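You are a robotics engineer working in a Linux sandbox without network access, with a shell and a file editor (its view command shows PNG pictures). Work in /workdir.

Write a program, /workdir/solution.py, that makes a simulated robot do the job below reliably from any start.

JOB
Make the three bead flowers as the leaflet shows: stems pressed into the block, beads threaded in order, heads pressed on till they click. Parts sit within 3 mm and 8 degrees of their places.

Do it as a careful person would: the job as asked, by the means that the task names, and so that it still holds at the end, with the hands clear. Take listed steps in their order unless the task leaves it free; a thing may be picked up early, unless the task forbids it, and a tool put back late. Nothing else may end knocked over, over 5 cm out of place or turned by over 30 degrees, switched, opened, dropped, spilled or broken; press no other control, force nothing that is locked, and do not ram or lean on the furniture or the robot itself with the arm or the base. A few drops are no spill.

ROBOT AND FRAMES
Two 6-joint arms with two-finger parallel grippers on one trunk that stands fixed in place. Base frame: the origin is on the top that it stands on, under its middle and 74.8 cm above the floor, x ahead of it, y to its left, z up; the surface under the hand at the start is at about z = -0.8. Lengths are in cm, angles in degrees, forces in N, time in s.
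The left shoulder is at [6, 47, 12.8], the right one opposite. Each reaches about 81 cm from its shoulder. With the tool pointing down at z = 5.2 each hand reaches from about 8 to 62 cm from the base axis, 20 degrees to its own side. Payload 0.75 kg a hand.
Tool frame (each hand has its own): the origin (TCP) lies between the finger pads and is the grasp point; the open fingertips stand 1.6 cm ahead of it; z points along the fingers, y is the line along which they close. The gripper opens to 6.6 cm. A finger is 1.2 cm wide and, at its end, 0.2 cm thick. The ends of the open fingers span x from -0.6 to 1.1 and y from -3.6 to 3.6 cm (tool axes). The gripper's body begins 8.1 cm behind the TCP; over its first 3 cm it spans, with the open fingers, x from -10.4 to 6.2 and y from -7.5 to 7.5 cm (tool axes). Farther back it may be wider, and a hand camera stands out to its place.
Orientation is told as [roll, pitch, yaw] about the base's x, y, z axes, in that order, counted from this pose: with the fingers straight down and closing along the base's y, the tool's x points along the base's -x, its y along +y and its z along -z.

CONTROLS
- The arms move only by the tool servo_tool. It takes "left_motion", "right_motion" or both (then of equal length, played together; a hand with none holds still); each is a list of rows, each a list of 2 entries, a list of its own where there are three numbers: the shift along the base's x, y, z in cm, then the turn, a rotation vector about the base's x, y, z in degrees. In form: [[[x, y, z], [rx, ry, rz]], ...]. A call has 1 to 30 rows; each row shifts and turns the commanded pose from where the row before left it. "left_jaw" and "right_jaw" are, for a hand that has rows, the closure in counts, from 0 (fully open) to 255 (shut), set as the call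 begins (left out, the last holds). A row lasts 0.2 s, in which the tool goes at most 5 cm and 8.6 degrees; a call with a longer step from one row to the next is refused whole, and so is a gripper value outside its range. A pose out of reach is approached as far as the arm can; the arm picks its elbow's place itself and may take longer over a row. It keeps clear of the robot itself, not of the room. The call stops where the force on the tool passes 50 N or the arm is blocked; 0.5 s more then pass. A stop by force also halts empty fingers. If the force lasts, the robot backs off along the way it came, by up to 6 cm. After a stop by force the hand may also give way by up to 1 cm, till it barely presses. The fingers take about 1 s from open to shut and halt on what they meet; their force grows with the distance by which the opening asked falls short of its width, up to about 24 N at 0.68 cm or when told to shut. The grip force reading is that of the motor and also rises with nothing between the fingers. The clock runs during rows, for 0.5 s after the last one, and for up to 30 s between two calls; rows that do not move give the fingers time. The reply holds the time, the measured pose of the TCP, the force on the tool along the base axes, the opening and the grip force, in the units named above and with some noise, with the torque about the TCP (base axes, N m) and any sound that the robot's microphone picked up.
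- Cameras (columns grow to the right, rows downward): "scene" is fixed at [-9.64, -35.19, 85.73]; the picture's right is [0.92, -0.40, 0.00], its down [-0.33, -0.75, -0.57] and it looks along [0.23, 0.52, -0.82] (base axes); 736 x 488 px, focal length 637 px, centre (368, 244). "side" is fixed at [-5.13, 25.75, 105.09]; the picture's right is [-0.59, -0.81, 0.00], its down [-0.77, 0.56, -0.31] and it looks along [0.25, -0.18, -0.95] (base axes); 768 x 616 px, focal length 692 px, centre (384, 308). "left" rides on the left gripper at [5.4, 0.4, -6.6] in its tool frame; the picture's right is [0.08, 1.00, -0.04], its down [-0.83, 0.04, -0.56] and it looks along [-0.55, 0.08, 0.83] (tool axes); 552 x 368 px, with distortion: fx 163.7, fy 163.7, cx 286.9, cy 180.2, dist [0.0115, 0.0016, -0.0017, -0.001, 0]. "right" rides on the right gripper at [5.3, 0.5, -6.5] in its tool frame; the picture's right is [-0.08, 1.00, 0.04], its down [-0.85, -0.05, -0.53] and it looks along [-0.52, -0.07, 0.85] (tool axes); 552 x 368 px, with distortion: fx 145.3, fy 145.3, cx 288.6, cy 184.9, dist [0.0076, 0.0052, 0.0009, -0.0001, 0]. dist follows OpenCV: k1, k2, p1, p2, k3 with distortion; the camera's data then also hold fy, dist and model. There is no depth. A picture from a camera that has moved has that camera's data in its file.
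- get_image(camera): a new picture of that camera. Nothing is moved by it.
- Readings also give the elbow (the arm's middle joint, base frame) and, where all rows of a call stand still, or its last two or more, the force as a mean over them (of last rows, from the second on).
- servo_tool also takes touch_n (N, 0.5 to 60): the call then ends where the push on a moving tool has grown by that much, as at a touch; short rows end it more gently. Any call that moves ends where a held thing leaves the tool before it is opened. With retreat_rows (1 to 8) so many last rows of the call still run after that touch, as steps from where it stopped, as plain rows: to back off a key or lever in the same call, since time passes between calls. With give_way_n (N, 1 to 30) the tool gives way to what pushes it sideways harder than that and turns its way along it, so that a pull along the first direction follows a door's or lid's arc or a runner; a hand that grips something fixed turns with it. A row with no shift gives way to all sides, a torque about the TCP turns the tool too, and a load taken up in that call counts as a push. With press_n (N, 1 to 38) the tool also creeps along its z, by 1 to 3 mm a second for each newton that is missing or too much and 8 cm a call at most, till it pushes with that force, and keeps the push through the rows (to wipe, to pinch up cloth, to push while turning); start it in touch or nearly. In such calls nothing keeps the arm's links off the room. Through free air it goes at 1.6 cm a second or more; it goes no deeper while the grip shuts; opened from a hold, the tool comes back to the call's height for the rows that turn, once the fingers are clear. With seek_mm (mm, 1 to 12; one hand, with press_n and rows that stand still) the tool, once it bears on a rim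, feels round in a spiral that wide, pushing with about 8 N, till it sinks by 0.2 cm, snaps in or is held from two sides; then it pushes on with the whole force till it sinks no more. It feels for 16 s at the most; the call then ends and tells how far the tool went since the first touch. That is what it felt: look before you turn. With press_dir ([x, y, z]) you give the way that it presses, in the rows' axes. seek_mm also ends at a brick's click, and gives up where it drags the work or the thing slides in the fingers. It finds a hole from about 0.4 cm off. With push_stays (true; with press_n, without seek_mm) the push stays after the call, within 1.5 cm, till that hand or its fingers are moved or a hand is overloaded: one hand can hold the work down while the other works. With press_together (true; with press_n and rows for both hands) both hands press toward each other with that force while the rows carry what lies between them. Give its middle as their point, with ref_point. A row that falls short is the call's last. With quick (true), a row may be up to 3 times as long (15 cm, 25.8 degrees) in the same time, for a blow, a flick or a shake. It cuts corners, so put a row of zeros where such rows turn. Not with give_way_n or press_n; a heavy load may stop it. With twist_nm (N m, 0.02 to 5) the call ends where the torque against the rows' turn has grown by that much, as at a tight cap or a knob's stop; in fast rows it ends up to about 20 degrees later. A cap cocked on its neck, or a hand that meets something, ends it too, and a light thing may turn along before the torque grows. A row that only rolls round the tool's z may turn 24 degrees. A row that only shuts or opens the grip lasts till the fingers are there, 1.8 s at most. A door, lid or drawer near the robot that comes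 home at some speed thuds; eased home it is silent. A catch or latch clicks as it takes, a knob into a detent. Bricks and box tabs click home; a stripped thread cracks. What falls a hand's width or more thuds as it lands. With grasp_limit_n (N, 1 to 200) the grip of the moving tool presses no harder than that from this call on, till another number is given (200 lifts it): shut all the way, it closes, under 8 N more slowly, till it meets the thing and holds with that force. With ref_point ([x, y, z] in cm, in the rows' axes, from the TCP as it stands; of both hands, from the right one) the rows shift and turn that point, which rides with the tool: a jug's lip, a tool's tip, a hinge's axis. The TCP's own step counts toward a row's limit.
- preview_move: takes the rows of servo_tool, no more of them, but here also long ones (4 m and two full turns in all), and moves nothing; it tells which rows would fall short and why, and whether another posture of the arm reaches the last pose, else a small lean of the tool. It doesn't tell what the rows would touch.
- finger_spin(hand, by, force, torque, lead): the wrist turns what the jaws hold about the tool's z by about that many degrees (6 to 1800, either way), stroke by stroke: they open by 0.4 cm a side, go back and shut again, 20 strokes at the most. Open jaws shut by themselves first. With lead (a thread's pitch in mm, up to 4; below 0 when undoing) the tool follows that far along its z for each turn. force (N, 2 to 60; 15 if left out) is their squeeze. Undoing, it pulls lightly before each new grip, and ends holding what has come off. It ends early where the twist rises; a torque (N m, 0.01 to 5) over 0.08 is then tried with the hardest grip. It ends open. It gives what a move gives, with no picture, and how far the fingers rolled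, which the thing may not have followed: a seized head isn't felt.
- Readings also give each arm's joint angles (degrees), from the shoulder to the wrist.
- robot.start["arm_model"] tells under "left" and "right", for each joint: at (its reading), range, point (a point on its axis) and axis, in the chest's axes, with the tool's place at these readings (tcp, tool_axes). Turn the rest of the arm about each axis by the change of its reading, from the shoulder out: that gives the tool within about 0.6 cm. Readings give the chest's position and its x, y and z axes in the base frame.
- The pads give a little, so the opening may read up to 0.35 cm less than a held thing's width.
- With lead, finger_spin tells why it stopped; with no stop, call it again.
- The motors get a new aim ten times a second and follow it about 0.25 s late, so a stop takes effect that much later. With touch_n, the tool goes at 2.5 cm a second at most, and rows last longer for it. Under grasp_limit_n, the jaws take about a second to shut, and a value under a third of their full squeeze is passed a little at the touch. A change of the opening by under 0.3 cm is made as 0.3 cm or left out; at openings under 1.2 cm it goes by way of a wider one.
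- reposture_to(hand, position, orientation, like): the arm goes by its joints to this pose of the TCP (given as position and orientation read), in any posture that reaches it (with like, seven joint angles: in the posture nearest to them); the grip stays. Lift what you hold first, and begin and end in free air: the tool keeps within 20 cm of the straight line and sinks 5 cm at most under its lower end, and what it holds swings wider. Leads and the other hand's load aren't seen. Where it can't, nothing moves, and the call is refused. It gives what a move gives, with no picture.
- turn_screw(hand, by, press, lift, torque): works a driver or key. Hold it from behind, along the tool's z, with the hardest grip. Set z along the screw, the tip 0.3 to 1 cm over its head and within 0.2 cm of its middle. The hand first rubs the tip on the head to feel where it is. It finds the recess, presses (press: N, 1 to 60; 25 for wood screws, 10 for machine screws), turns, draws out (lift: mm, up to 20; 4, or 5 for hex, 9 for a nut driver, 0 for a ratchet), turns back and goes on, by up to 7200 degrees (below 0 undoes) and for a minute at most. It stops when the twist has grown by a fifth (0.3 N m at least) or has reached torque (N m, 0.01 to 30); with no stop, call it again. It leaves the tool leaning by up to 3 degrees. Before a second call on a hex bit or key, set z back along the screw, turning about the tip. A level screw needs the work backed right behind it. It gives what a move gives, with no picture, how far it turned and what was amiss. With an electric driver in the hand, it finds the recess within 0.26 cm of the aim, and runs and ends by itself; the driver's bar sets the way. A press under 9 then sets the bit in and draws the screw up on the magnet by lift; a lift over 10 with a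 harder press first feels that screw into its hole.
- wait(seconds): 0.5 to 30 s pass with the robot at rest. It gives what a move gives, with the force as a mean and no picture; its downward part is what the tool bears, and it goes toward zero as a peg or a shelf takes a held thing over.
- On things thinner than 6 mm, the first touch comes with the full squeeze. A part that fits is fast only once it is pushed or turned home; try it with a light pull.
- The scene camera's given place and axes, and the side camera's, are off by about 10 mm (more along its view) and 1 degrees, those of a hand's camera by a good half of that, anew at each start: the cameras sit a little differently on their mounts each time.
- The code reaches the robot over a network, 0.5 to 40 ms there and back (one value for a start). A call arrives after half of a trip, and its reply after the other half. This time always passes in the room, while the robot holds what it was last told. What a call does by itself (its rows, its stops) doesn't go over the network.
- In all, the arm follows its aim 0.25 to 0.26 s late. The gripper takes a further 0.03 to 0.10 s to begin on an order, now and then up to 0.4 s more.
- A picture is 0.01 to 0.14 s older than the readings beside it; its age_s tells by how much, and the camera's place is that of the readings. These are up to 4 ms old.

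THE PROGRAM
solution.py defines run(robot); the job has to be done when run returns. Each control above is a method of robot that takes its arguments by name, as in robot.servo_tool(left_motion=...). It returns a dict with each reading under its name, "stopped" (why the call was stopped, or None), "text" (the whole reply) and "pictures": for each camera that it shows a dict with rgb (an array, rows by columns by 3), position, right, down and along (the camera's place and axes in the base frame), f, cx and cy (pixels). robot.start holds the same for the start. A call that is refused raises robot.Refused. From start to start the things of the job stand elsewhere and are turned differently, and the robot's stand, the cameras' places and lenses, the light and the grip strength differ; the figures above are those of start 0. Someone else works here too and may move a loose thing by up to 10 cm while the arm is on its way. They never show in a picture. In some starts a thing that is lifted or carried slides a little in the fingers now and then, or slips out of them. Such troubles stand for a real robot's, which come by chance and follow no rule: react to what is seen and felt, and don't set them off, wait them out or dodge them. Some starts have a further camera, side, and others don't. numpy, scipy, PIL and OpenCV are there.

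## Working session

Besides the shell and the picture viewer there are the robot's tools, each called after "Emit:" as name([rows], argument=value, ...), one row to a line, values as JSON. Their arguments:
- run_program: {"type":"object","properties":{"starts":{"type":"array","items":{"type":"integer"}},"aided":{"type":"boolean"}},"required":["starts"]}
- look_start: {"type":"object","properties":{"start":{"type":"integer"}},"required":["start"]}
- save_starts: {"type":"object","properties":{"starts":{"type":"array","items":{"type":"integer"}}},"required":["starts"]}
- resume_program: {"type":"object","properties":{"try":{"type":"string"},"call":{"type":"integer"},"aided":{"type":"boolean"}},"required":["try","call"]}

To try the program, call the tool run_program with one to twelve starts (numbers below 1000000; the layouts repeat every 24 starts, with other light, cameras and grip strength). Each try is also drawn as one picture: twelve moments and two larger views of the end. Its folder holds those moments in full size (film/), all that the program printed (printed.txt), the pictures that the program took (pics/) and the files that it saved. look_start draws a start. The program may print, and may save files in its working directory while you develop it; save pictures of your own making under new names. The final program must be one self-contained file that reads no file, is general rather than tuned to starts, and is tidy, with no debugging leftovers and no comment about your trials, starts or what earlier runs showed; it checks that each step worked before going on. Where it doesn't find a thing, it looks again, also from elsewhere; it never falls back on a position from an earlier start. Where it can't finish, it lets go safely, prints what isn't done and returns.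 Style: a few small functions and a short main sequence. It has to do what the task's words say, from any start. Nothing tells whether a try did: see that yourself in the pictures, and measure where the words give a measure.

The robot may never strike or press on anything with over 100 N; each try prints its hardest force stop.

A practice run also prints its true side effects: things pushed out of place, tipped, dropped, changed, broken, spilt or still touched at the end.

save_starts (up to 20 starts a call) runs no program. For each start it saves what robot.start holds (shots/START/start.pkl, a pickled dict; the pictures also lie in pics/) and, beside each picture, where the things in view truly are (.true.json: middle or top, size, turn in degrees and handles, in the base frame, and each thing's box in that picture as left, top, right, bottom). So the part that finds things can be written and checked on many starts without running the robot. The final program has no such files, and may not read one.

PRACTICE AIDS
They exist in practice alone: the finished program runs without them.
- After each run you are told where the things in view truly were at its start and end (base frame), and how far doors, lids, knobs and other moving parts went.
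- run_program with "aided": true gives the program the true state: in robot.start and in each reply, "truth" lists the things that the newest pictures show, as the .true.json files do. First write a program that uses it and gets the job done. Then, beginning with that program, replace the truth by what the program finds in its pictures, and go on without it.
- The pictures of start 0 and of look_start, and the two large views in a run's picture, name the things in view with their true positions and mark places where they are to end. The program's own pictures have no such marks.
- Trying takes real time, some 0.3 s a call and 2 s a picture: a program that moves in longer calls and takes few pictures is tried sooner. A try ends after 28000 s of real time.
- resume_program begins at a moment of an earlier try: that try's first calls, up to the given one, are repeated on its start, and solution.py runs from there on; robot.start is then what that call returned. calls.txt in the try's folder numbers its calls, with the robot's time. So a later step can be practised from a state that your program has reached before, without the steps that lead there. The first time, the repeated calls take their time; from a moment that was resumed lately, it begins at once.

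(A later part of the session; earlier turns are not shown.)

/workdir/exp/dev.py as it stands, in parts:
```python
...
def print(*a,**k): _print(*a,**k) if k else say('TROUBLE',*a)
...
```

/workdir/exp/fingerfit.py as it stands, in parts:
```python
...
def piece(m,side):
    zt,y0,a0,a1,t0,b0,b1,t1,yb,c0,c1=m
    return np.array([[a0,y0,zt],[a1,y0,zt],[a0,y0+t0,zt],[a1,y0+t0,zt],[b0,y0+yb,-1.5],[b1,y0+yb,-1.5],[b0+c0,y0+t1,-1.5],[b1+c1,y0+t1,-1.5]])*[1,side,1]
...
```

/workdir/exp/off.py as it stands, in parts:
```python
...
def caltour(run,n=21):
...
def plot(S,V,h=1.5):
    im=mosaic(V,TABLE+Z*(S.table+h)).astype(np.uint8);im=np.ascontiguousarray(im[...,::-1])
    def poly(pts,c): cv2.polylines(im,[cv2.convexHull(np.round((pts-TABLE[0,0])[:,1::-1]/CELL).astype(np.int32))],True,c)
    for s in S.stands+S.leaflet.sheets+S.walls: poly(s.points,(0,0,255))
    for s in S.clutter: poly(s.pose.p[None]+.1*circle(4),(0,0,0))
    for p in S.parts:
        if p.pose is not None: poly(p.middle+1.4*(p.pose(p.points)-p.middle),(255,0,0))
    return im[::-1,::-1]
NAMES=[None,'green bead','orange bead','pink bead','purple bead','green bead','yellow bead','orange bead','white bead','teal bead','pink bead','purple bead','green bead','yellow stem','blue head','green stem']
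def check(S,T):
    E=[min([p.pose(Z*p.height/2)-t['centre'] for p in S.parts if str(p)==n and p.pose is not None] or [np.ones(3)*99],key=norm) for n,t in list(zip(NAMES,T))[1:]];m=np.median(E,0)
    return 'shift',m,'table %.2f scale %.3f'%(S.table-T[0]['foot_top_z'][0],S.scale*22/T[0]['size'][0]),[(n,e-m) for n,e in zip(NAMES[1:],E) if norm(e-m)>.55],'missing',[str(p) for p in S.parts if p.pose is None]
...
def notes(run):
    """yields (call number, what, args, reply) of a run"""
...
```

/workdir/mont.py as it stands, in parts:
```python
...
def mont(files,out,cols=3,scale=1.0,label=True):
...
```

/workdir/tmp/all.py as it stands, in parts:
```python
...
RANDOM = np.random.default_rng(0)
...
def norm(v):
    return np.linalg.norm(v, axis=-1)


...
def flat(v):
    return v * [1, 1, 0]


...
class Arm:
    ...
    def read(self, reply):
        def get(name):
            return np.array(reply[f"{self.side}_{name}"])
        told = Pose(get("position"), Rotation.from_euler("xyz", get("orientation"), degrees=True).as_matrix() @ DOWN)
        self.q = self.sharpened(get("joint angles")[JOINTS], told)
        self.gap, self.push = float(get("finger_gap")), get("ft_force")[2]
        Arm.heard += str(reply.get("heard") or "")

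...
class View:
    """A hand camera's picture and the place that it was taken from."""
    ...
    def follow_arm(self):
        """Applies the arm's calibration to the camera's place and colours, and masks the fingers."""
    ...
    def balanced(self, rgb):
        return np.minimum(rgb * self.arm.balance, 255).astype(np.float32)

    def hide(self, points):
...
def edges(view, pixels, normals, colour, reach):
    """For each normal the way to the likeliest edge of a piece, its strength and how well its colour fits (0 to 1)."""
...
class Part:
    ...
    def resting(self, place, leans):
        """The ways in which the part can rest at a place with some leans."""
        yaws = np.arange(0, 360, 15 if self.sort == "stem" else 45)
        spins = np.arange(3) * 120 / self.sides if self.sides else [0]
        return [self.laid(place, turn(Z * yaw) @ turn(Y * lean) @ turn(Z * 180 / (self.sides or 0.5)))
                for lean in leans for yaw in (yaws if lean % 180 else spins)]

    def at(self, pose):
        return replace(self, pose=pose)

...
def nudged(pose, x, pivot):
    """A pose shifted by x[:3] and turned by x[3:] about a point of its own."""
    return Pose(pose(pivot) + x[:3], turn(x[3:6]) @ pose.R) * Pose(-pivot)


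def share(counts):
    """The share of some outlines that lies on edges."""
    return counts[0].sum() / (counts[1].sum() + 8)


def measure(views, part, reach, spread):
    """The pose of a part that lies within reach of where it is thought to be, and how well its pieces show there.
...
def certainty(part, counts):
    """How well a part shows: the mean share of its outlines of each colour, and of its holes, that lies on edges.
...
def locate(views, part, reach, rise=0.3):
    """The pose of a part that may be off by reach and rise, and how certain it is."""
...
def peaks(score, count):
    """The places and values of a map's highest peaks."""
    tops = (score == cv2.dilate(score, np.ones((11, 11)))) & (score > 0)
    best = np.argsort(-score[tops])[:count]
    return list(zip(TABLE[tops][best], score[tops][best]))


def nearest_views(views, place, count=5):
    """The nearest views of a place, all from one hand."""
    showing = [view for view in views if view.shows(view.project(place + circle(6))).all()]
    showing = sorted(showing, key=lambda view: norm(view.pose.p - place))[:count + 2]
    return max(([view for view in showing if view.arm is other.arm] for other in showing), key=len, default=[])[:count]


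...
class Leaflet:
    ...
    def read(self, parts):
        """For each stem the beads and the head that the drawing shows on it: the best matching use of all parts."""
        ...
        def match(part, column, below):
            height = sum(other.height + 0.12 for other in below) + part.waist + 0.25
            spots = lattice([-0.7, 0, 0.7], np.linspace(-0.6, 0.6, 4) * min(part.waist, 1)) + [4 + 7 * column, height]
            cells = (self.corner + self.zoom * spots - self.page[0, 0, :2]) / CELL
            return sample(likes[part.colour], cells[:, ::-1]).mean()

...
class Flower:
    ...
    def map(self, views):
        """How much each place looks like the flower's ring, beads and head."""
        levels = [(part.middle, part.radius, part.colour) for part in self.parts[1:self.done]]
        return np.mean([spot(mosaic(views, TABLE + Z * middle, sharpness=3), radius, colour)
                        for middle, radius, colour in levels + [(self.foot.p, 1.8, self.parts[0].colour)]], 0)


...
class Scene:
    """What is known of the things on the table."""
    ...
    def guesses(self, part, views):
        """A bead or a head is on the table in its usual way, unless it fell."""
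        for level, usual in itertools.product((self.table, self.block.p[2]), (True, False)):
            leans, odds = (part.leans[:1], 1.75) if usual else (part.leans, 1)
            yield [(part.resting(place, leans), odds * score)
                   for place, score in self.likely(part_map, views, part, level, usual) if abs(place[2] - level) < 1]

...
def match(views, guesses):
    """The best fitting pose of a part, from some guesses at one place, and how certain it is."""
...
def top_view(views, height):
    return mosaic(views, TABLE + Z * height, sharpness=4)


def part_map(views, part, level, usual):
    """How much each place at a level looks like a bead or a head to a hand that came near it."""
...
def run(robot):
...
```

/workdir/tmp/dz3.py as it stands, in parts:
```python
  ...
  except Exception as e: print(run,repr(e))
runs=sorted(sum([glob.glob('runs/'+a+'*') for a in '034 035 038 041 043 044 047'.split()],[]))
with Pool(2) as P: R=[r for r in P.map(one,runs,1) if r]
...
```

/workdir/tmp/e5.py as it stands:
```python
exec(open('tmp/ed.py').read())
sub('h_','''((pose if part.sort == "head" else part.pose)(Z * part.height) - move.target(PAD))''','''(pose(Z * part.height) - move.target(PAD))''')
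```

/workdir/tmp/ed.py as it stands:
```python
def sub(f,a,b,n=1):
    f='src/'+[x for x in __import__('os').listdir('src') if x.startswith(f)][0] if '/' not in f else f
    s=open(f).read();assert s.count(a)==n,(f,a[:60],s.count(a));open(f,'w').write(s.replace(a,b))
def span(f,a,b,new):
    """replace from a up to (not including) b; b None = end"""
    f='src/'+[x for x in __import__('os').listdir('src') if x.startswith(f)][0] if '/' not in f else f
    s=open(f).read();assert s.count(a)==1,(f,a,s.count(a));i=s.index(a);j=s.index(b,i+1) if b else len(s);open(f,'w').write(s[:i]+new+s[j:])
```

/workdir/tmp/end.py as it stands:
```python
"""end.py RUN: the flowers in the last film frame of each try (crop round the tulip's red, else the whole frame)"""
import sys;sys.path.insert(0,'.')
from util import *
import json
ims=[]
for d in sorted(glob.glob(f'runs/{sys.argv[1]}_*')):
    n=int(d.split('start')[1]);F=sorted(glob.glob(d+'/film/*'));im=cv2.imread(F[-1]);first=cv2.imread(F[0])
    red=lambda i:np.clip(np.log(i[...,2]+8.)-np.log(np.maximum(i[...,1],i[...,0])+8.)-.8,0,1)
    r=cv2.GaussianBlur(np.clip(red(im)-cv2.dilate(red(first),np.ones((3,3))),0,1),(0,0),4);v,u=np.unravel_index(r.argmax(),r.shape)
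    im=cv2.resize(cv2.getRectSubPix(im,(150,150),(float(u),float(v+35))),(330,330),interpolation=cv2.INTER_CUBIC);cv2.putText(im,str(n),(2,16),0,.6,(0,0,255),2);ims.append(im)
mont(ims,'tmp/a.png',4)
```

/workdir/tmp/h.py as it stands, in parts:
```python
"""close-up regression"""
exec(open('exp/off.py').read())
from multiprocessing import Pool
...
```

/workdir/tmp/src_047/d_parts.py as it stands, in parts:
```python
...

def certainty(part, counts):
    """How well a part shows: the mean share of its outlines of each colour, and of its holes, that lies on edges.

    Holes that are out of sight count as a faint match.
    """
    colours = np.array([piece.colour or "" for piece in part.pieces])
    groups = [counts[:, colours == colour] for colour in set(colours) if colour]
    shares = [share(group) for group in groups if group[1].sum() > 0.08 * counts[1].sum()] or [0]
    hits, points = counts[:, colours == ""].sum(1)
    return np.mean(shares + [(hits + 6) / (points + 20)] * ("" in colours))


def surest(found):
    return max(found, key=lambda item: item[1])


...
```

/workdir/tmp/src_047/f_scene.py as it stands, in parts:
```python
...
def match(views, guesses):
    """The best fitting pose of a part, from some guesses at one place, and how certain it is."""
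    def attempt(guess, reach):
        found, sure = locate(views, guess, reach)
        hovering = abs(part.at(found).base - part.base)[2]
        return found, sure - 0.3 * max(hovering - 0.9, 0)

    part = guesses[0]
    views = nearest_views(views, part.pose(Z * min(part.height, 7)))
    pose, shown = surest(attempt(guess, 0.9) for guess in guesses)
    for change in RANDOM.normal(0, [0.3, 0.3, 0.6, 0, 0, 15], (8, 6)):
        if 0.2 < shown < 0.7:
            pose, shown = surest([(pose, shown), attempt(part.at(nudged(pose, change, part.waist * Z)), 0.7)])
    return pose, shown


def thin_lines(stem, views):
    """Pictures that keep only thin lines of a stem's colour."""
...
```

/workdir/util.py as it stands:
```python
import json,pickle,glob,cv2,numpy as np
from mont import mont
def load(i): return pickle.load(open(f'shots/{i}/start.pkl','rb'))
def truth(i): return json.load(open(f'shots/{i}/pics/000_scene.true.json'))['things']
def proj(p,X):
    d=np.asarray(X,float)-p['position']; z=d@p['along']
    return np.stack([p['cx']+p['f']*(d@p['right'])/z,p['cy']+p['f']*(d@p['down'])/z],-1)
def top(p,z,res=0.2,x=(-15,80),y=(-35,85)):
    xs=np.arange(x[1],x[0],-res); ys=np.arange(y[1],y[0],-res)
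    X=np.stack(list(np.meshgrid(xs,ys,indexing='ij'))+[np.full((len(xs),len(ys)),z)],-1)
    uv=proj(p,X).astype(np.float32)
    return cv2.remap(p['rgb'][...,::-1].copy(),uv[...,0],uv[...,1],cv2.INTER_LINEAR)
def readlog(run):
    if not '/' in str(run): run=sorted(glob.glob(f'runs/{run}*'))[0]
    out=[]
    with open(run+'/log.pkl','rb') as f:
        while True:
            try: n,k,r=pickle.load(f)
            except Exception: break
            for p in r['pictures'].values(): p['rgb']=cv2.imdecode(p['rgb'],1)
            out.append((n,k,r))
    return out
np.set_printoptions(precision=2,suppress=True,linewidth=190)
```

```bash
cd /workdir && export OMP_NUM_THREADS=1 OPENBLAS_NUM_THREADS=1 && cat tmp/h.py; cat > tmp/dz4.py <<'E'
"""shares by colour for heads in close-ups, holds and on the flower"""
exec(open('exp/off.py').read())
from multiprocessing import Pool
say=lambda *a:None
def own(part,counts):
    c=np.array([p.colour or '' for p in part.pieces]);g=counts[:,c==part.colour]
    return certainty(part,counts),share(g),g[1].sum()
def one(run):
    R=[]
    for n,w,get,L in notes(run):
        if w in('see','sits'):
            part,V,pose,sh=get()[:4]
            if part.sort=='stem': continue
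            if w=='sits': part=replace(part,pieces=[p for p in part.pieces if p.colour])
            R.append((run[5:],n,w,str(part),*own(part,measure(V,part.at(pose),.4,[.3,.3,.3,.5,.5])[1])))
            if w=='see': R.append((run[5:],n,'last',str(part),*own(part,measure(V[-1:],part.at(pose),.4,[.4,.4,.1,.5,.5])[1])))
    return R
runs=sorted(sum([glob.glob('runs/'+a+'*') for a in '038 041 043 044 047'.split()],[]))
with Pool(2) as P: R=sum(P.map(one,runs,1),[])
pickle.dump(R,open('tmp/dz4.pkl','wb'))
for w in('see','last','sits'):
    for name in sorted({r[3] for r in R}):
        M=np.array([r[4:] for r in R if r[2]==w and r[3]==name])
        if len(M): print(w,name,len(M),'cert',np.percentile(M[:,0],[0,5,50]),'own',np.percentile(M[:,1],[0,5,50]))
print(*[(r[:4],np.round(r[4:],2).tolist()) for r in R if r[4]-r[5]>.17 and r[5]<.35],sep='\n')
E
time python tmp/dz4.py 2>&1 | tail -70
```

```text
"""close-up regression"""
exec(open('exp/off.py').read())
from multiprocessing import Pool
import collections
note=lambda *a:None
def one(run):
    out=[];rng=np.random.default_rng(0);arm=None
    for n,w,get,L in notes(run):
        tag=run[-2:]+':%d'%n
        if w=='scene' and n>400 and run[-2:] in('84','85','87') and run[5:8]=='029': break
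        if w=='see':
            p,V,pose,c=get();q,c=locate(V,p,1.4,1.2);out.append(('see',c,tag,str(p)))
            q2,c2=locate(V,p.at(q+rng.choice([-.6,.6],3)*[1,1,1.5]),1.4,1.2);out.append(('-conv',-norm(q2(Z*p.waist)-q(Z*p.waist)),tag,str(p)))
        if w=='sits':
            p,V,pose,c=get();out.append(('sits%d'%len(V),locate(V,replace(p,pieces=[x for x in p.pieces if x.colour]),.6,.4)[1],tag,str(p)))
        if w=='hold': arm=get()[0];nh=n
        if w=='column':
            f,p,V,pose,c=get()
            if arm and nh==n:
                for v in V: v.hide(v.tool(arm.load.pose(arm.load.points)))
                p=f.parts[f.done];p=replace(p,pose=pose*Pose(Z*f.seat(f.done)),pieces=[x for x in p.pieces if x.colour])
                out.append(('-not3',-locate(V,p,.6,.4)[1],tag,str(p)));out.append(('-not1',-max(locate([v],p,.6,.4)[1] for v in V[1:]),tag,str(p)))
    return out
R=collections.defaultdict(list)
with Pool(2) as P:
    for o in P.map(one,sorted(sum([glob.glob('runs/'+a+'*') for a in sys.argv[1:]],[])),1):
        for k,*x in o: R[k].append(x)
for k,v in R.items():
    v.sort();print(k,len(v),'med %.2f'%v[len(v)//2][0],' '.join('%.2f(%s %s)'%(a,t,s[:3]+s.split()[1][0]) for a,t,s in v[:8]))
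see blue head 62 cert [0.   0.61 0.91] own [0.   0.62 0.9 ]
see green bead 188 cert [0.04 0.67 0.82] own [0.   0.85 0.94]
see orange bead 120 cert [0.53 0.64 0.71] own [0.8  0.85 0.92]
see pink bead 125 cert [0.05 0.62 0.74] own [0.   0.81 0.96]
see purple bead 132 cert [0.03 0.58 0.73] own [0.   0.51 0.82]
see red head 125 cert [0.29 0.41 0.68] own [0.47 0.51 0.66]
see teal bead 60 cert [0.04 0.58 0.76] own [0.   0.74 0.89]
see white bead 59 cert [0.43 0.58 0.68] own [0.43 0.76 0.93]
see white head 65 cert [0.39 0.47 0.9 ] own [0.   0.   0.87]
see yellow bead 63 cert [0.06 0.58 0.73] own [0.03 0.76 0.93]
last blue head 62 cert [0.   0.76 0.83] own [0.   0.72 0.84]
last green bead 188 cert [0.08 0.62 0.72] own [0.   0.8  0.86]
last orange bead 120 cert [0.55 0.57 0.64] own [0.7  0.74 0.86]
last pink bead 125 cert [0.09 0.59 0.66] own [0.   0.82 0.87]
last purple bead 132 cert [0.07 0.53 0.68] own [0.   0.49 0.84]
last red head 125 cert [0.32 0.47 0.62] own [0.45 0.55 0.68]
last teal bead 60 cert [0.07 0.57 0.67] own [0.   0.64 0.81]
last white bead 59 cert [0.43 0.57 0.64] own [0.44 0.72 0.86]
last white head 65 cert [0.35 0.4  0.83] own [0.   0.   0.85]
last yellow bead 63 cert [0.09 0.52 0.67] own [0.   0.73 0.85]
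sits blue head 9 cert [0.91 0.91 0.93] own [0.91 0.92 0.95]
sits green bead 173 cert [0.69 0.77 0.83] own [0.69 0.77 0.83]
sits orange bead 115 cert [0.76 0.8  0.88] own [0.76 0.8  0.88]
sits pink bead 115 cert [0.71 0.76 0.82] own [0.71 0.76 0.82]
sits purple bead 114 cert [0.58 0.65 0.77] own [0.58 0.65 0.77]
sits red head 13 cert [0.41 0.48 0.65] own [0.41 0.48 0.65]
sits teal bead 57 cert [0.43 0.59 0.7 ] own [0.43 0.59 0.7 ]
sits white bead 57 cert [0.75 0.82 0.91] own [0.75 0.82 0.91]
sits white head 13 cert [0.67 0.75 0.87] own [0.69 0.69 0.81]
sits yellow bead 57 cert [0.78 0.8  0.86] own [0.78 0.8  0.86]
(('047_start207', 790, 'see', 'white head'), [0.39, 0.0, 420.0])
(('047_start207', 790, 'last', 'white head'), [0.35, 0.0, 114.0])
(('047_start207', 851, 'see', 'white head'), [0.47, 0.0, 414.0])
(('047_start207', 851, 'last', 'white head'), [0.4, 0.0, 114.0])
(('047_start207', 914, 'see', 'white head'), [0.47, 0.0, 430.0])
(('047_start207', 914, 'last', 'white head'), [0.39, 0.0, 120.0])
(('047_start207', 975, 'see', 'white head'), [0.47, 0.0, 421.0])
(('047_start207', 975, 'last', 'white head'), [0.4, 0.0, 116.0])
(('047_start207', 1038, 'see', 'white head'), [0.46, 0.0, 428.0])
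(('047_start207', 1038, 'last', 'white head'), [0.4, 0.0, 118.0])
real	1m21.753s
user	2m30.865s
sys	0m3.776s
```

```bash
cd /workdir && export OMP_NUM_THREADS=1 OPENBLAS_NUM_THREADS=1 && python - <<'E'
exec(open('tmp/ed.py').read())
span('d_','def certainty(','def surest(','''def certainty(part, counts):
    """How well a part shows: the mean share of its outlines of each colour, and of its holes, that lies on edges.

    Holes that are out of sight count as a faint match. Details do not make up for a main outline that is missing.
    """
    colours = np.array([piece.colour or "" for piece in part.pieces])
    groups = [counts[:, colours == colour] for colour in set(colours) if colour]
    main = max(groups, key=lambda group: group[1].sum())
    shares = [share(group) for group in groups if group[1].sum() > 0.08 * counts[1].sum()] or [0]
    hits, points = counts[:, colours == ""].sum(1)
    return min(np.mean(shares + [(hits + 6) / (points + 20)] * ("" in colours)), 2 * share(main))


''')
E
grep -n "def certainty" -A18 src/d_parts.py
cat > tmp/dz5.py <<'E'
"""whole first survey, for linear and soft balance"""
exec(open('exp/off.py').read())
from multiprocessing import Pool
say=lambda *a:None
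def lin(self,rgb): return np.minimum(rgb*self.arm.balance,255).astype(np.float32)
def mid(self,rgb): return np.minimum(rgb*self.arm.balance**(1-(rgb/255.)**2),255).astype(np.float32)
def one(run):
    A,V,T,P=caltour(run);out=[]
    for f in(lin,mid):
        View.balanced=f;top_view.cache_clear()
        for v in V: v.follow_arm()
        try: S=Scene(V,P)
        except Failed as e: print(run,f.__name__,e,flush=True);out.append(None);continue
        c=check(S,T);bad=[(n,e.round(1).tolist()) for n,e in c[3] if norm(e)>1]
        ly=[str(p) for p in S.parts if p.pose and p.upright==(p.colour=='red')]
        if bad or c[5] or ly: print(run,f.__name__,bad,c[5],ly,flush=True)
        out.append(dict(order=[str(p) for p in S.parts],leaf=S.leaflet.scores,cert=[(str(p),match(V,[p])[1]) for p in S.parts if p.pose],walls=[w.pose.p for w in S.walls],clutter=len(S.clutter),zoom=S.leaflet.zoom))
    return run[5:],out
runs=sorted(sum([glob.glob('runs/'+a+'*') for a in sys.argv[1:]],[]))
with Pool(2,maxtasksperchild=4) as P: R=P.map(one,runs,1)
pickle.dump(R,open('tmp/dz5.pkl','wb'))
E
time python tmp/dz5.py 034 035 038 041 043 044 047 > tmp/dz5.txt 2>&1; cat tmp/dz5.txt
```

```text
132:def certainty(part, counts):
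133-    """How well a part shows: the mean share of its outlines of each colour, and of its holes, that lies on edges.
134-
135-    Holes that are out of sight count as a faint match. Details do not make up for a main outline that is missing.
136-    """
137-    colours = np.array([piece.colour or "" for piece in part.pieces])
138-    groups = [counts[:, colours == colour] for colour in set(colours) if colour]
139-    main = max(groups, key=lambda group: group[1].sum())
140-    shares = [share(group) for group in groups if group[1].sum() > 0.08 * counts[1].sum()] or [0]
141-    hits, points = counts[:, colours == ""].sum(1)
142-    return min(np.mean(shares + [(hits + 6) / (points + 20)] * ("" in colours)), 2 * share(main))
143-
144-
145-def surest(found):
146-    return max(found, key=lambda item: item[1])
147-
148-
149-def locate(views, part, reach, rise=0.3):
150-    """The pose of a part that may be off by reach and rise, and how certain it is."""
Still running in the background as job /tmp/bash_jobs.1000/915af7beef79 (pid 17812).
```

```bash
cd /workdir && cat tmp/dz5.txt; cat src/g_plan.py
```

```text
runs/041_start168 mid [('white bead', [0.9, 0.4, 0.4])] [] ['white bead']
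runs/041_start176 lin [('green stem', [-0.9, 0.4, -0.5])] [] []
runs/041_start176 mid [('green stem', [-0.9, 0.4, -0.5])] [] []
runs/043_start180 mid [('purple bead', [12.4, 45.5, 0.1])] ['purple bead'] []


# ---------------------------------------------------------------- free space

# Balls (x, y, z, radius) that cover the links, the hand and one finger.
UPPER_ARM_BALLS = np.array([[0, 0, 18, 3], [0, 0, 24, 3], [0, 0, 30, 4.5], [6, -2.5, 30, 3.5], [6, 2.5, 30, 3.5]])
FOREARM_BALLS = lattice([0], [0], np.arange(4, 30, 3.6), [3.5])
HAND_BALLS = np.r_[lattice([-1.9, 0.8], np.linspace(-5.7, 5.7, 5), [-8.6], [2.4]),
                   lattice([0], [0], [-13, -16.5, -20], [4]),
                   [[6, 0.4, -7.4, 1.7], [4.5, 0, -10.5, 1.8], [-8.7, 0, -11.5, 3.7], [-5, 0, -14, 2.8]]]
FINGER_BALLS = np.array([[0.3 + side * spread, y, z, radius] for side in (-1, 1) for spread, y, z, radius in
                         [(0.3, 0.1, 1.3, 0.3), (0.4, 0.3, 0.3, 0.45), (0.6, 0.6, -1.2, 0.75),
                          (1.1, 1.2, -3.2, 1.5), (1.4, 1.3, -5.5, 1.7)]])
LEAST_ROOM = -0.4   # the balls are that much larger than what they cover


def post(place, radius, half_height, lean=0.0):
    return Solid(Pose(place, turn(Y * lean)), np.array([radius, radius, half_height]), radius)


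def robot_solids(arms):
    """The trunk and the arms' bases."""
    solids = [post(0 * Z, 5.5, 4), post(0 * Z, 4.2, 10), post(8 * Z, 3, 60, -19)]
    for foot in (flat(arm.shoulder) for arm in arms):
        solids += [Solid(Pose(foot - 6 * X), np.array([16.5, 10.5, 1])), post(foot, 8.5, 8.5), post(foot, 6.7, 19)]
    return solids


def balls(arm, q, gap, load=None):
    """Middles and radii of balls that cover an arm and the part that it holds."""
    upper, fore, _, tool = arm.links(q)
    finger = FINGER_BALLS + [0, gap / 2, 0, 0]
    hand = np.r_[HAND_BALLS, finger, finger * [1, -1, 1, 1]]
    groups = [(upper, UPPER_ARM_BALLS), (fore, FOREARM_BALLS), (tool, hand)]
    if load:
        heights = np.arange(min(load.radius, load.height / 2), load.height, 1.5)
        groups.append((tool * load.pose, lattice([0], [0], heights, [load.radius])))
    placed = np.concatenate([np.c_[frame(group[:, :3]), group[:, 3]] for frame, group in groups])
    return placed[:, :3], placed[:, 3]


def leeway(arm, q, gap):
    """How far a hand stays outside the zone round its arm's base that the robot does not let it enter."""
    middles, radii = balls(arm, q - arm.offsets, gap)
    return np.min(post(flat(arm.shoulder), 11.5, 8.5).distance(middles) - radii + 0.5 * (radii > 2))


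def stacked(solids):
    """Many solids as one, whose distance has a row for each."""
    p, rotations, half, rounding = map(np.array, zip(*[(s.pose.p, s.pose.R, s.half, s.rounding) for s in solids]))
    return Solid(Pose(p[:, None], rotations), half[:, None], rounding[:, None])


class Room:
    """The free space round all things but one part."""

    def __init__(self, scene, arms, part=None, extra=()):
        fixed = robot_solids(arms) + scene.stands + scene.leaflet.sheets + scene.walls
        self.solids = stacked([*fixed, *scene.solids(but=part), *extra])
        self.clutter, self.table = stacked(scene.clutter + scene.walls), scene.table

    def clearance(self, arm, q, gap, load=None, height=-2):
        """How far an arm stays from all things, and from a height over the table."""
        middles, radii = balls(arm, q, gap, load)
        return min(np.min(self.solids.distance(middles) - radii), np.min(middles[:, 2] - radii) - self.table - height)

    def spare(self, arm, q, gap, height=-2):
        """How much room an arm has in passing, with what it holds."""
        return min(self.clearance(arm, q, gap, arm.load, height), leeway(arm, q, gap) + 0.3)

    def crowds(self, arm, pose):
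        return self.spare(arm, arm.joints_for(pose), FULL_GAP) < 2

    def allows(self, arm, poses):
        """Whether the tool can go straight through some poses with room to spare."""
        least = min(self.spare(arm, arm.goal, arm.gap) - 0.3, 1)
        path = [q for a, b in zip(poses, poses[1:]) for q in arm.postures(a, b, 2)][:-1]
        return all(q is not None and self.spare(arm, q, arm.gap) > least for q in path)

    def cost(self, arm, pose, rise, gap):
        """How awkward it is to come straight down onto a pose; infinite if it can't be done."""
        postures = []
        for height in np.linspace(0, rise, 3):
            postures.append(arm.joints_for(pose + height * Z, 6))
            if postures[-1] is None:
                return np.inf
        middles, radii = balls(arm, postures[0], gap)
        lows = middles[:, 2] - radii - self.table
        room = min(lows[radii > 1].min() + 0.3, *(self.clearance(arm, q, gap) for q in postures))
        if room < LEAST_ROOM:
            return np.inf
        clutter = np.min(self.clutter.distance(middles[lows < 3]) - radii[lows < 3], initial=0.5)
        _, _, elbow, roll, _, spin = postures[-1]
        strain = (max(65 - elbow, 0) / 20) ** 2 + (max(elbow - 150, 0) / 15) ** 2 + (roll / 45) ** 2 + (spin / 150) ** 2
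        barred = 10 * max(1.2 - leeway(arm, postures[0], gap), 0) ** 2
        return strain + barred + 1.5 / np.clip(room, 0.05, 2) + 60 * max(-room, 0) + 3 * (0.5 - clutter)

    def route(self, arm, goal, gap):
        """Postures by which an arm gets to a goal: the shortest way that leaves room."""
        def room(a, b):
            count = int(np.sum(abs(a - b) * [1, 1, 0.8, 0.3, 0.5, 0.2]) / 2) + 2
            return min(self.spare(arm, q, gap, 2) for q in np.linspace(a, b, count))

        def ways_out(q):
            tool = arm.tool(q)
            inward = unit(flat(arm.shoulder - tool.p))
            lifts = [arm.joints_for(tool + shift) for shift in (4 * Z, 8 * Z, 13 * Z, 18 * Z, 10 * inward + 7 * Z)]
            ways = [[q]] + [[q, lift] for lift in lifts if lift is not None]
            ways += [way + [np.array([q[0], 2, 78, 0, 100, q[5]])] for way in ways]
            return [(min(map(room, way, way[1:] or way)), way) for way in ways]

        starts, ends = ways_out(arm.goal), ways_out(goal)
        wanted = min(2, starts[0][0] - 0.1, ends[0][0] - 0.1)
        routes = [(min(a, b), out[-1], back[-1], out + back[::-1]) for a, out in starts for b, back in ends]
        best = (-np.inf, None)
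        for most, a, b, route in sorted(routes, key=lambda item: np.sum(5 + norm(np.diff(item[3], axis=0)[:, :3]))):
            if best[0] < min(most, wanted):
                best = max(best, (min(most, room(a, b)), route[1:]), key=lambda item: item[0])
        if best[0] < min(wanted, 0):
            raise Failed(f"no free way for the {arm.side} arm")
        return best[1]


# ---------------------------------------------------------------- planning grasps

PAD = np.array([0.3, 0, FINGERTIP])   # the middle between the fingers' ends
HOVER = 6.0                           # height from which a part is approached
EASY, HARD = 6.0, 25.0                # costs above which one detour, and a second one, are considered
# Tilts at which the hand can see and push. The red head's cup hides its socket unless the hand leans.
MOUNT_TILTS = {"stem": (-25, 35), "bead": (-56, 56), "head": (-35, 35), "red head": (15, 35)}


@dataclass
class Move:
    """An arm carries a part from the tool pose grasp to the tool pose target; held is its pose in the tool's frame."""
    cost: float = np.inf
    arm: Arm = None
    held: Pose = None
    grasp: Pose = None
    target: Pose = None
    mounts: bool = False


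def cheapest(moves):
    return min(moves, key=lambda move: move.cost, default=Move())


def opening(part, held):
    return min(2 * abs(held(part.points)[:, 1]).max() + 1.7, FULL_GAP)


def grasp_pose(part, yaw, tilt):
    """The fingers reach a little beyond the part's middle. They touch the ground only for a lying stem."""
    tool = tool_pose(part.middle, yaw, tilt)
    spare = (part.middle - part.base)[2] - (-0.25 if part.sort == "stem" else 0.35) - 0.5 * abs(tool.R[2, 0])
    return tool * Pose(Z * min(0.45 if part.sort == "bead" else 0.75, spare / -tool.axis[2]) - PAD)


def grasps(part):
    """Lists of tool poses that hold a part alike."""
    tilts = range(-30, 41, 10) if part.upright else [-45, *range(-40, 41, 10), 45, 50]
    if abs(part.pose.axis[2]) > 0.9:
        yaws = heading(part.pose.R[:, 0]) + (45 + 90 * np.arange(4) if part.sides == 4 else
                                             90 + np.arange(0, 360, 180 / (part.sides or 12)))
        return [[grasp_pose(part, yaw, tilt) for yaw in yaws] for tilt in tilts]
    yaws = heading(part.pose.axis) + np.arange(0, 360, 180 if part.sort != "bead" else 90 if part.sides else 45)
    return [[grasp_pose(part, yaw, tilt)] for yaw in yaws for tilt in tilts]


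def aligned(tool, held, goal):
    """The tool pose, turned as little as can be, that puts a held part's foot and axis onto those of a goal."""
    rotation = swing((tool * held).axis, goal.axis) @ tool.R
    return Pose(goal.p - rotation @ held.p, rotation)


class Planner:
    """Finds the next move for one part. It shuns the tool poses of moves that failed."""

    def __init__(self, scene, arms, part, failed=(), extra=()):
        self.scene, self.arms, self.part, self.flower = scene, arms, part, scene.flower_of(part)
        self.room, self.due = Room(scene, arms, part, extra), part is scene.to_do[0]
        self.shunned = [pose for move in failed for pose in (move.grasp, move.target) if pose]
        self.held = [Move(0, arm, arm.load.pose, arm.pose) for arm in arms if arm.load]

    def cost(self, arm, pose, rise, gap, usual_tilt):
        repeats = sum(norm(pose.p - other.p) < 3 and norm(turn_between(pose.R, other.R)) < 35 for other in self.shunned)
        return self.room.cost(arm, pose, rise, gap) + (angle(pose.axis, -Z) / usual_tilt) ** 2 + 5 * repeats**2

    def holds(self, part):
        """Each arm's cheapest grasp for each way to hold a part. A bead may go either way up."""
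        ends = [part, part.flipped] if part.sort == "bead" and not part.upright else [part]
        moves = []
        for end in ends:
            for arm, poses in itertools.product(self.arms, grasps(end)):
                gap = opening(end, poses[0].inv * end.pose)
                moves.append(cheapest(Move(self.cost(arm, pose, HOVER, gap, 18), arm, pose.inv * end.pose, pose)
                                      for pose in poses))
        return sorted(moves, key=lambda move: move.cost)

    def first_holds(self):
        """The holds of the part where it is. In a tight corner it may be taken askew, so that the fingers turn it."""
        part, holds = self.part, self.holds(self.part)
        for yaw in (20, -20, 35, -35) if holds[0].cost > HARD else ():
            turned = part.at(nudged(part.pose, np.r_[0, 0, 0, Z * yaw], Z * part.waist))
            holds += [replace(hold, cost=hold.cost + abs(yaw) / 2) for hold in self.holds(turned)]
        return holds

    def carry(self, holds, goals, rise=HOVER):
        """The cheapest way to bring the part to one of some poses."""
        best = Move()
        for hold in holds:
            gap = opening(self.part, hold.held)
            for target in (goal * hold.held.inv for goal in goals if hold.cost < best.cost):
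                cost = hold.cost + self.cost(hold.arm, target, rise, gap, 25)
                best = cheapest([best, replace(hold, cost=cost, target=target)])
        return best

    def stand(self, holds, place, rise=HOVER):
        return self.carry(holds, [Pose(place, turn(Z * yaw)) for yaw in np.arange(0.0, 360, 20)], rise)

    def mount(self, holds):
        flower, (least, most) = self.flower, MOUNT_TILTS.get(str(self.part), MOUNT_TILTS[self.part.sort])
        holds = [hold for hold in holds if least < heading(-hold.held.axis[[2, 0]]) < most]
        return replace(self.stand(holds, flower.foot(Z * (flower.mouth - flower.depth)), flower.depth + 4), mounts=True)

    def press(self):
        """The cheapest way to set shut fingertips on top of the flower."""
        top = max((part.pose(Z * part.height) for part in self.flower.parts[:self.flower.done]), key=Z.dot) + 0.4 * Z
        tools = [tool_pose(top, yaw, tilt) * Pose(-PAD) for yaw, tilt in lattice(range(0, 360, 20), [-15, 0, 10, 20])]
        return cheapest(Move(self.cost(arm, tool, 4, 0, 10), arm, target=tool) for arm in self.arms for tool in tools)

    def spots(self, start):
        """Free places on the table that the arms nearest to a start and to the flower reach well."""
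        places = lattice(np.arange(8, 50, 1.5), np.arange(-18, 50, 1.5), [self.scene.table + 1])
        free = np.minimum(self.room.solids.distance(places).min(0), self.room.clutter.distance(places).min(0) + 1)
        score = np.minimum(free, 7) - 0.02 * norm(places - start) - 100 * (free < self.part.radius + 1.5)
        for end in (start, self.flower.foot.p):
            arm = min(self.arms, key=lambda arm: norm(arm.shoulder - end))
            score -= 0.6 * np.maximum(abs(norm(flat(places - arm.shoulder)) - 39) - 11, 0)
        for _ in range(4):
            place = places[np.argmax(score)]
            if score.max() > -50:
                yield place - Z
            score[norm(places - place) < 7] = -100

    def with_outlook(self, move, part, best):
        """The better of the best move so far and one that leaves the part lying so, counting the cost of going on."""
        if move.cost >= best.cost:
            return best
        holds = self.holds(part)
        if not self.due:
            then = holds[0]
        elif part.upright:
            then = self.mount(holds)
        else:
            then = self.stand(holds, self.scene.ground(part.middle))
        return cheapest([best, replace(move, cost=move.cost + then.cost)])

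    def fetch(self):
        """Mounts the part if that is due and easy; else stands it on a better spot or lays it another way round."""
        holds = self.held or self.first_holds()
        part, stem = self.part.at(self.part.pose or holds[0].grasp * holds[0].held), self.part.sort == "stem"
        best = self.mount(holds) if stem or (self.due and part.upright and not self.held) else Move()
        spots = list(self.spots(part.middle)) if best.cost >= (np.inf if stem else EASY) else []
        moves = [self.stand(holds, spot) for spot in spots]
        direct = cheapest([best, *moves]).cost
        detour = self.turn_over(part, holds, spots) if direct > HARD and not part.upright else Move()
        for move, spot in zip(moves, spots):
            best = self.with_outlook(move, part.at(Pose(spot)), best)
        return detour if detour.cost < direct else best

    def turn_over(self, part, holds, spots):
        """Lays a part down another way round. A stem is laid flat; a head that lies on its face is set on its edge."""
        best, ways = Move(), [(holds, part.pose.R)]
        if part.sort == "stem":
            ways = [(holds, swing(part.pose.axis, flat(part.pose.axis)) @ part.pose.R)]
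        elif part.pose.axis[2] < -0.7:
            ways = [([hold], turn(tip * hold.grasp.R[:, 1]) @ part.pose.R) for hold in holds for tip in (90, -90)]
        for (some, rotation), spot, yaw in itertools.product(ways, spots, np.arange(0.0, 360, 45)):
            laid = part.laid(spot, turn(Z * yaw) @ rotation)
            best = self.with_outlook(self.carry(some, [laid.pose]), laid, best)
        return best

    def lay_aside(self):
        move = cheapest(self.stand(self.held, spot) for spot in self.spots(self.flower.foot.p))
        if move.cost == np.inf:
            raise Failed(f"no room for the {self.part}")
        return move

    def next_move(self):
        return self.press() if self.due and not self.flower.firm else self.fetch()


def hemmed_in(scene, arms, part):
    """Whether the flowers, once they stand, will be much in the way to a loose part."""
    flowers = [post(flower.foot.p, 2, flower.parts[0].height) for flower in scene.flowers]
    now, later = (Planner(scene, arms, part, extra=extra).holds(part)[0].cost for extra in ([], flowers))
    return later > now + EASY
```

```bash
cd /workdir && cat tmp/dz5.txt; cat > tmp/dz6.py <<'E'
import pickle,numpy as np
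np.set_printoptions(precision=2,suppress=True)
R=pickle.load(open('tmp/dz5.pkl','rb'))
print('order differs',[r for r,(a,b) in R if a and b and a['order']!=b['order']])
for k in(0,1):
    print(k,'leaf margin',np.percentile([o[k]['leaf'][0]-o[k]['leaf'][1] for r,o in R if o[k]],[0,5,25,50]),'score',np.percentile([o[k]['leaf'][0] for r,o in R if o[k]],[0,5,25,50]),'clutter',np.mean([o[k]['clutter'] for r,o in R if o[k]]))
for n in sorted({n for r,o in R for n,c in o[0]['cert']}):
    print(n,*[np.percentile([c for r,o in R if o[k] for m,c in o[k]['cert'] if m==n],[0,5,50]) for k in(0,1)])
print('walls',[(r,np.linalg.norm(np.array(a['walls'])-b['walls'],axis=1)) for r,(a,b) in R if a and b and np.linalg.norm(np.array(a['walls'])-b['walls'],axis=1).max()>2])
E
python tmp/dz6.py
```

```text
runs/041_start168 mid [('white bead', [0.9, 0.4, 0.4])] [] ['white bead']
runs/041_start176 lin [('green stem', [-0.9, 0.4, -0.5])] [] []
runs/041_start176 mid [('green stem', [-0.9, 0.4, -0.5])] [] []
runs/043_start180 mid [('purple bead', [12.4, 45.5, 0.1])] ['purple bead'] []
order differs []
0 leaf margin [0.27 0.3  0.35 0.39] score [12.86 13.32 13.8  14.32] clutter 175.5952380952381
1 leaf margin [0.3  0.32 0.36 0.4 ] score [12.6  13.07 13.54 14.07] clutter 170.48809523809524
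blue head [0.51 0.75 0.9 ] [0.51 0.77 0.91]
green bead [0.63 0.75 0.86] [0.62 0.75 0.86]
green stem [0.74 0.79 0.84] [0.74 0.79 0.85]
orange bead [0.67 0.78 0.86] [0.66 0.78 0.86]
orange stem [0.74 0.82 0.86] [0.75 0.81 0.86]
pink bead [0.59 0.74 0.85] [0.61 0.73 0.85]
purple bead [0.57 0.71 0.86] [0.57 0.7  0.86]
red head [0.63 0.68 0.84] [0.62 0.68 0.84]
teal bead [0.51 0.71 0.84] [0.53 0.71 0.84]
white bead [0.42 0.61 0.78] [0.56 0.62 0.78]
white head [0.44 0.78 0.86] [0.53 0.81 0.86]
yellow bead [0.59 0.7  0.82] [0.57 0.71 0.82]
yellow stem [0.76 0.78 0.83] [0.76 0.78 0.83]
walls []
```

```bash
cd /workdir && export OMP_NUM_THREADS=1 OPENBLAS_NUM_THREADS=1 && cat > tmp/dz7.py <<'E'
exec(open('exp/off.py').read())
def lin(self,rgb): return np.minimum(rgb*self.arm.balance,255).astype(np.float32)
def mid(self,rgb): return np.minimum(rgb*self.arm.balance**(1-(rgb/255.)**2),255).astype(np.float32)
_say=say
ims=[]
for run,name in(('runs/043_start180','purple bead'),('runs/041_start168','white bead')):
    say=lambda *a:_say(*a) if name in map(str,a) else None
    A,V,T,P=caltour(run);print(run,[a.balance for a in A])
    for f in(lin,mid):
        View.balanced=f;top_view.cache_clear();print(f.__name__)
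        for v in V: v.follow_arm()
        S=Scene(V,P)
        for n,t in zip(NAMES,T):
            if n==name:
                p=next(p for p in S.parts if str(p)==name);c=np.array(t['centre'])
                print('  true',c,cv2.dilate(part_map(V,p,S.table,True).astype(np.float32),np.ones((7,7)))[int((c[0]+8)*4),int((c[1]+32)*4)],match(V,p.resting(flat(c)+Z*S.table,(0,)))[1])
        ims.append(plot(S,V))
mont(ims,'tmp/a.png',4)
E
python tmp/dz7.py
```

```text
runs/043_start180 [array([1.  , 1.02, 1.06]), array([1.  , 1.06, 1.09])]
lin
   purple bead [28.02 55.87 -1.05] 0.05 0.87 2.08
   purple bead [15.93 11.48 -1.19] 0.01 0.39 1.81
   purple bead [15.92 11.47 -1.22] 0.03 0.38 0.74
  true [15.4 10.4  0.2] 1.0334667 0.776859369115396
  true [28.3 56.   0.2] 1.1907315 0.8662826883843615
mid
   purple bead [28.02 55.87 -1.05] 0.06 0.86 2.01
   purple bead [15.61 10.08 -1.21] 0.02 0.74 1.66
  true [15.4 10.4  0.2] 0.950002 0.7603867362304167
  true [28.3 56.   0.2] 1.1493323 0.8647111921167288
runs/041_start168 [array([1.  , 1.1 , 1.33]), array([1.  , 1.12, 1.39])]
lin
   white bead [ 16.82 -12.54  -1.07] 0.01 0.56 1.56
   white bead [-2.31 -8.72  0.01] 76.02 0.37 0.95
   white bead [-0.08 -7.88 -0.57] 46.95 0.47 0.94
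   white bead [ 17.95 -11.48  -0.37] 46.99 0.55 0.90
   white bead [ 8.72 36.74  0.01] 76.00 0.55 0.89
   white bead [ 1.94 58.54 -0.32] 47.04 0.38 0.86
   white bead [45.87  9.09  0.7 ] 75.99 0.36 0.83
   white bead [ 1.45 35.73 -0.17] 75.83 0.46 0.83
   white bead [44.96  4.54 -0.26] 75.87 0.31 0.83
  true [ 16.1 -12.4   0.3] 0.89302254 0.5403078771398468
mid
   white bead [ 16.94 -12.66  -1.27] 0.01 0.42 1.49
   white bead [ 34.38 -14.77  -1.08] 0.01 0.35 0.21
   white bead [11.67 36.01 -0.82] 0.02 0.46 0.19
   white bead [  1.94 -32.11  -0.28] 47.00 0.31 0.98
   white bead [-1.72 -8.74 -0.9 ] 76.00 0.41 0.94
   white bead [ 0.15 -6.62 -0.29] 76.11 0.39 0.90
   white bead [ 8.73 36.72  0.03] 76.00 0.53 0.89
   white bead [ 17.96 -11.48  -0.37] 47.00 0.55 0.84
   white bead [ 1.43 36.63  0.03] 75.95 0.40 0.82
   white bead [17.99 43.9  -0.16] 46.83 0.49 0.81
   white bead [ 0.43 57.8  -0.  ] 76.05 0.49 0.80
   white bead [41.92 -8.96 -0.87] 75.86 0.32 0.79
  true [ 16.1 -12.4   0.3] 0.8540769 0.44718287164966264
```

View /workdir/tmp/a.png

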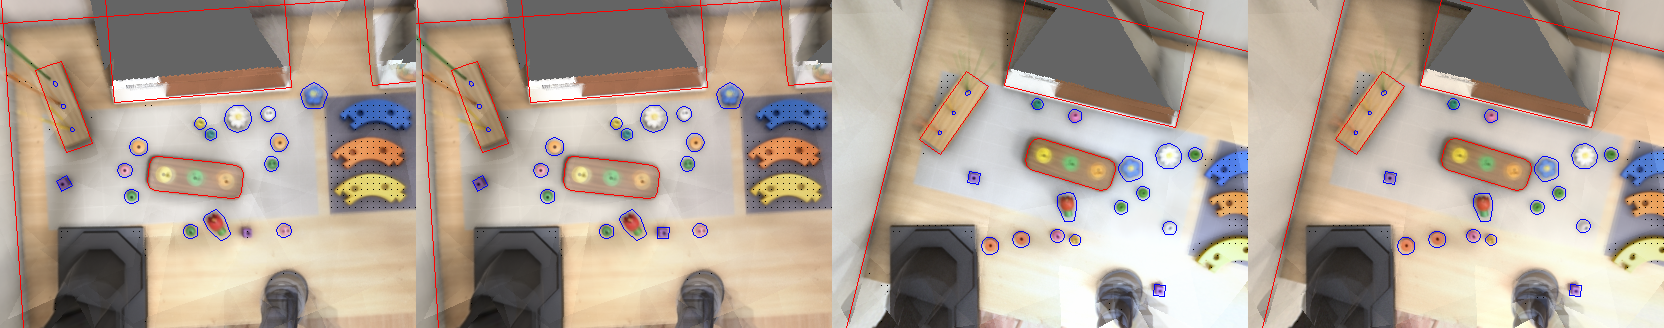

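```bash
cd /workdir && export OMP_NUM_THREADS=1 OPENBLAS_NUM_THREADS=1 && python - <<'E'
exec(open('tmp/ed.py').read())
sub('b_','''        return np.minimum(rgb * self.arm.balance, 255).astype(np.float32)
''','''        """Colours without the camera's cast, which fades in the highlights."""
        return np.minimum(rgb * self.arm.balance ** (1 - (rgb / 255) ** 2), 255).astype(np.float32)
''')
E
cat > tmp/dz8.py <<'E'
"""restart variants in match"""
exec(open('exp/off.py').read())
from multiprocessing import Pool
say=lambda *a:None
def variants(views,guesses):
    def attempt(guess, reach):
        found, sure = locate(views, guess, reach)
        return found, sure - 0.3 * max(abs(part.at(found).base - part.base)[2] - 0.9, 0)
    part = guesses[0]
    views = nearest_views(views, part.pose(Z * min(part.height, 7)))
    first = surest(attempt(guess, 0.9) for guess in guesses)
    if first[1]>=.7: return
    out=[]
    for kind in range(4):
      o=[]
      for rep in range(4):
        pose,shown=first
        s=[.3,.6,.4,.4][kind]
        for i,change in enumerate(RANDOM.normal(0, [s,s, 0.6, 0, 0, 15], (8 if kind<3 else 12, 6))):
            if 0.2 < shown < 0.7:
                base=pose if kind<2 or (kind==3 and i%2) else pose+(part.middle-part.at(pose).middle)
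                pose, shown = surest([(pose, shown), attempt(part.at(nudged(base, change, part.waist * Z)), 0.7)])
        o.append(shown)
      out.append(o)
    return first[1],out
def one(run):
    A,V,T,P=caltour(run);top_view.cache_clear()
    S=next(g for n,w,g,L in notes(run) if w=='scene')()[0].scene;R=[]
    for p in S.parts:
        if p.sort=='stem' or not p.pose: continue
        pk=[a for a,b in peaks(part_map(V,p,S.table,True),50) if norm(flat(a-p.middle))<1.6]
        r=pk and variants(V,p.resting(pk[0]+Z*S.table,p.leans[:1]))
        if r: R.append((run[5:],str(p),*r))
    return R
runs=sorted(sum([glob.glob('runs/'+a+'*') for a in '038 041 043 044 047'.split()],[]))
with Pool(2,maxtasksperchild=4) as P: R=sum(P.map(one,runs,1),[])
pickle.dump(R,open('tmp/dz8.pkl','wb'))
M=np.array([r[3] for r in R]);print(len(M),M.mean((0,2)),(M<.4).sum((0,2)),(M<.5).sum((0,2)),(M<.6).sum((0,2)))
for r in R:
    if np.min(r[3])<.5: print(r[:2],round(r[2],2),np.round(r[3],2).tolist())
E
time python tmp/dz8.py
```

```text
50 [0.64 0.63 0.64 0.65] [7 7 5 4] [ 8 11  8  4] [43 40 40 37]
('041_start168', 'white bead') 0.42 [[0.55, 0.54, 0.42, 0.54], [0.42, 0.42, 0.42, 0.42], [0.55, 0.42, 0.42, 0.42], [0.56, 0.55, 0.55, 0.55]]
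('043_start180', 'purple bead') 0.36 [[0.37, 0.38, 0.76, 0.36], [0.37, 0.76, 0.74, 0.75], [0.76, 0.76, 0.76, 0.75], [0.75, 0.75, 0.75, 0.77]]
('047_start207', 'white head') 0.0 [[0.0, 0.0, 0.0, 0.0], [0.0, 0.0, 0.0, 0.0], [0.0, 0.0, 0.0, 0.0], [0.0, 0.0, 0.0, 0.0]]
('047_start267', 'red head') 0.3 [[0.78, 0.73, 0.73, 0.74], [0.75, 0.73, 0.3, 0.32], [0.75, 0.75, 0.74, 0.37], [0.74, 0.75, 0.76, 0.76]]
real	6m16.560s
user	11m41.063s
sys	0m7.392s
```

```bash
cd /workdir && export OMP_NUM_THREADS=1 OPENBLAS_NUM_THREADS=1 && python - <<'E'
exec(open('tmp/ed.py').read())
span('f_','    for change in RANDOM.normal(0, [0.3','    return pose, shown\n\n\ndef thin','''    for count, change in enumerate(RANDOM.normal(0, [0.4, 0.4, 0.6, 0, 0, 15], (12, 6))):
        if 0.2 < shown < 0.7:
            start = pose if count % 2 else pose + (part.middle - part.at(pose).middle)
            pose, shown = surest([(pose, shown), attempt(part.at(nudged(start, change, part.waist * Z)), 0.7)])
''')
E
grep -n "^def match" -A19 src/f_scene.py; ./mk.sh; python tmp/end.py 047
```

```text
247:def match(views, guesses):
248-    """The best fitting pose of a part, from some guesses at one place, and how certain it is."""
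249-    def attempt(guess, reach):
250-        found, sure = locate(views, guess, reach)
251-        hovering = abs(part.at(found).base - part.base)[2]
252-        return found, sure - 0.3 * max(hovering - 0.9, 0)
253-
254-    part = guesses[0]
255-    views = nearest_views(views, part.pose(Z * min(part.height, 7)))
256-    pose, shown = surest(attempt(guess, 0.9) for guess in guesses)
257-    for count, change in enumerate(RANDOM.normal(0, [0.4, 0.4, 0.6, 0, 0, 15], (12, 6))):
258-        if 0.2 < shown < 0.7:
259-            start = pose if count % 2 else pose + (part.middle - part.at(pose).middle)
260-            pose, shown = surest([(pose, shown), attempt(part.at(nudged(start, change, part.waist * Z)), 0.7)])
261-    return pose, shown
262-
263-
264-def thin_lines(stem, views):
265-    """Pictures that keep only thin lines of a stem's colour."""
266-    lines = [cv2.morphologyEx(likeness(view.colours, stem.pieces[0].colour), cv2.MORPH_TOPHAT, np.ones((13, 13)))
```

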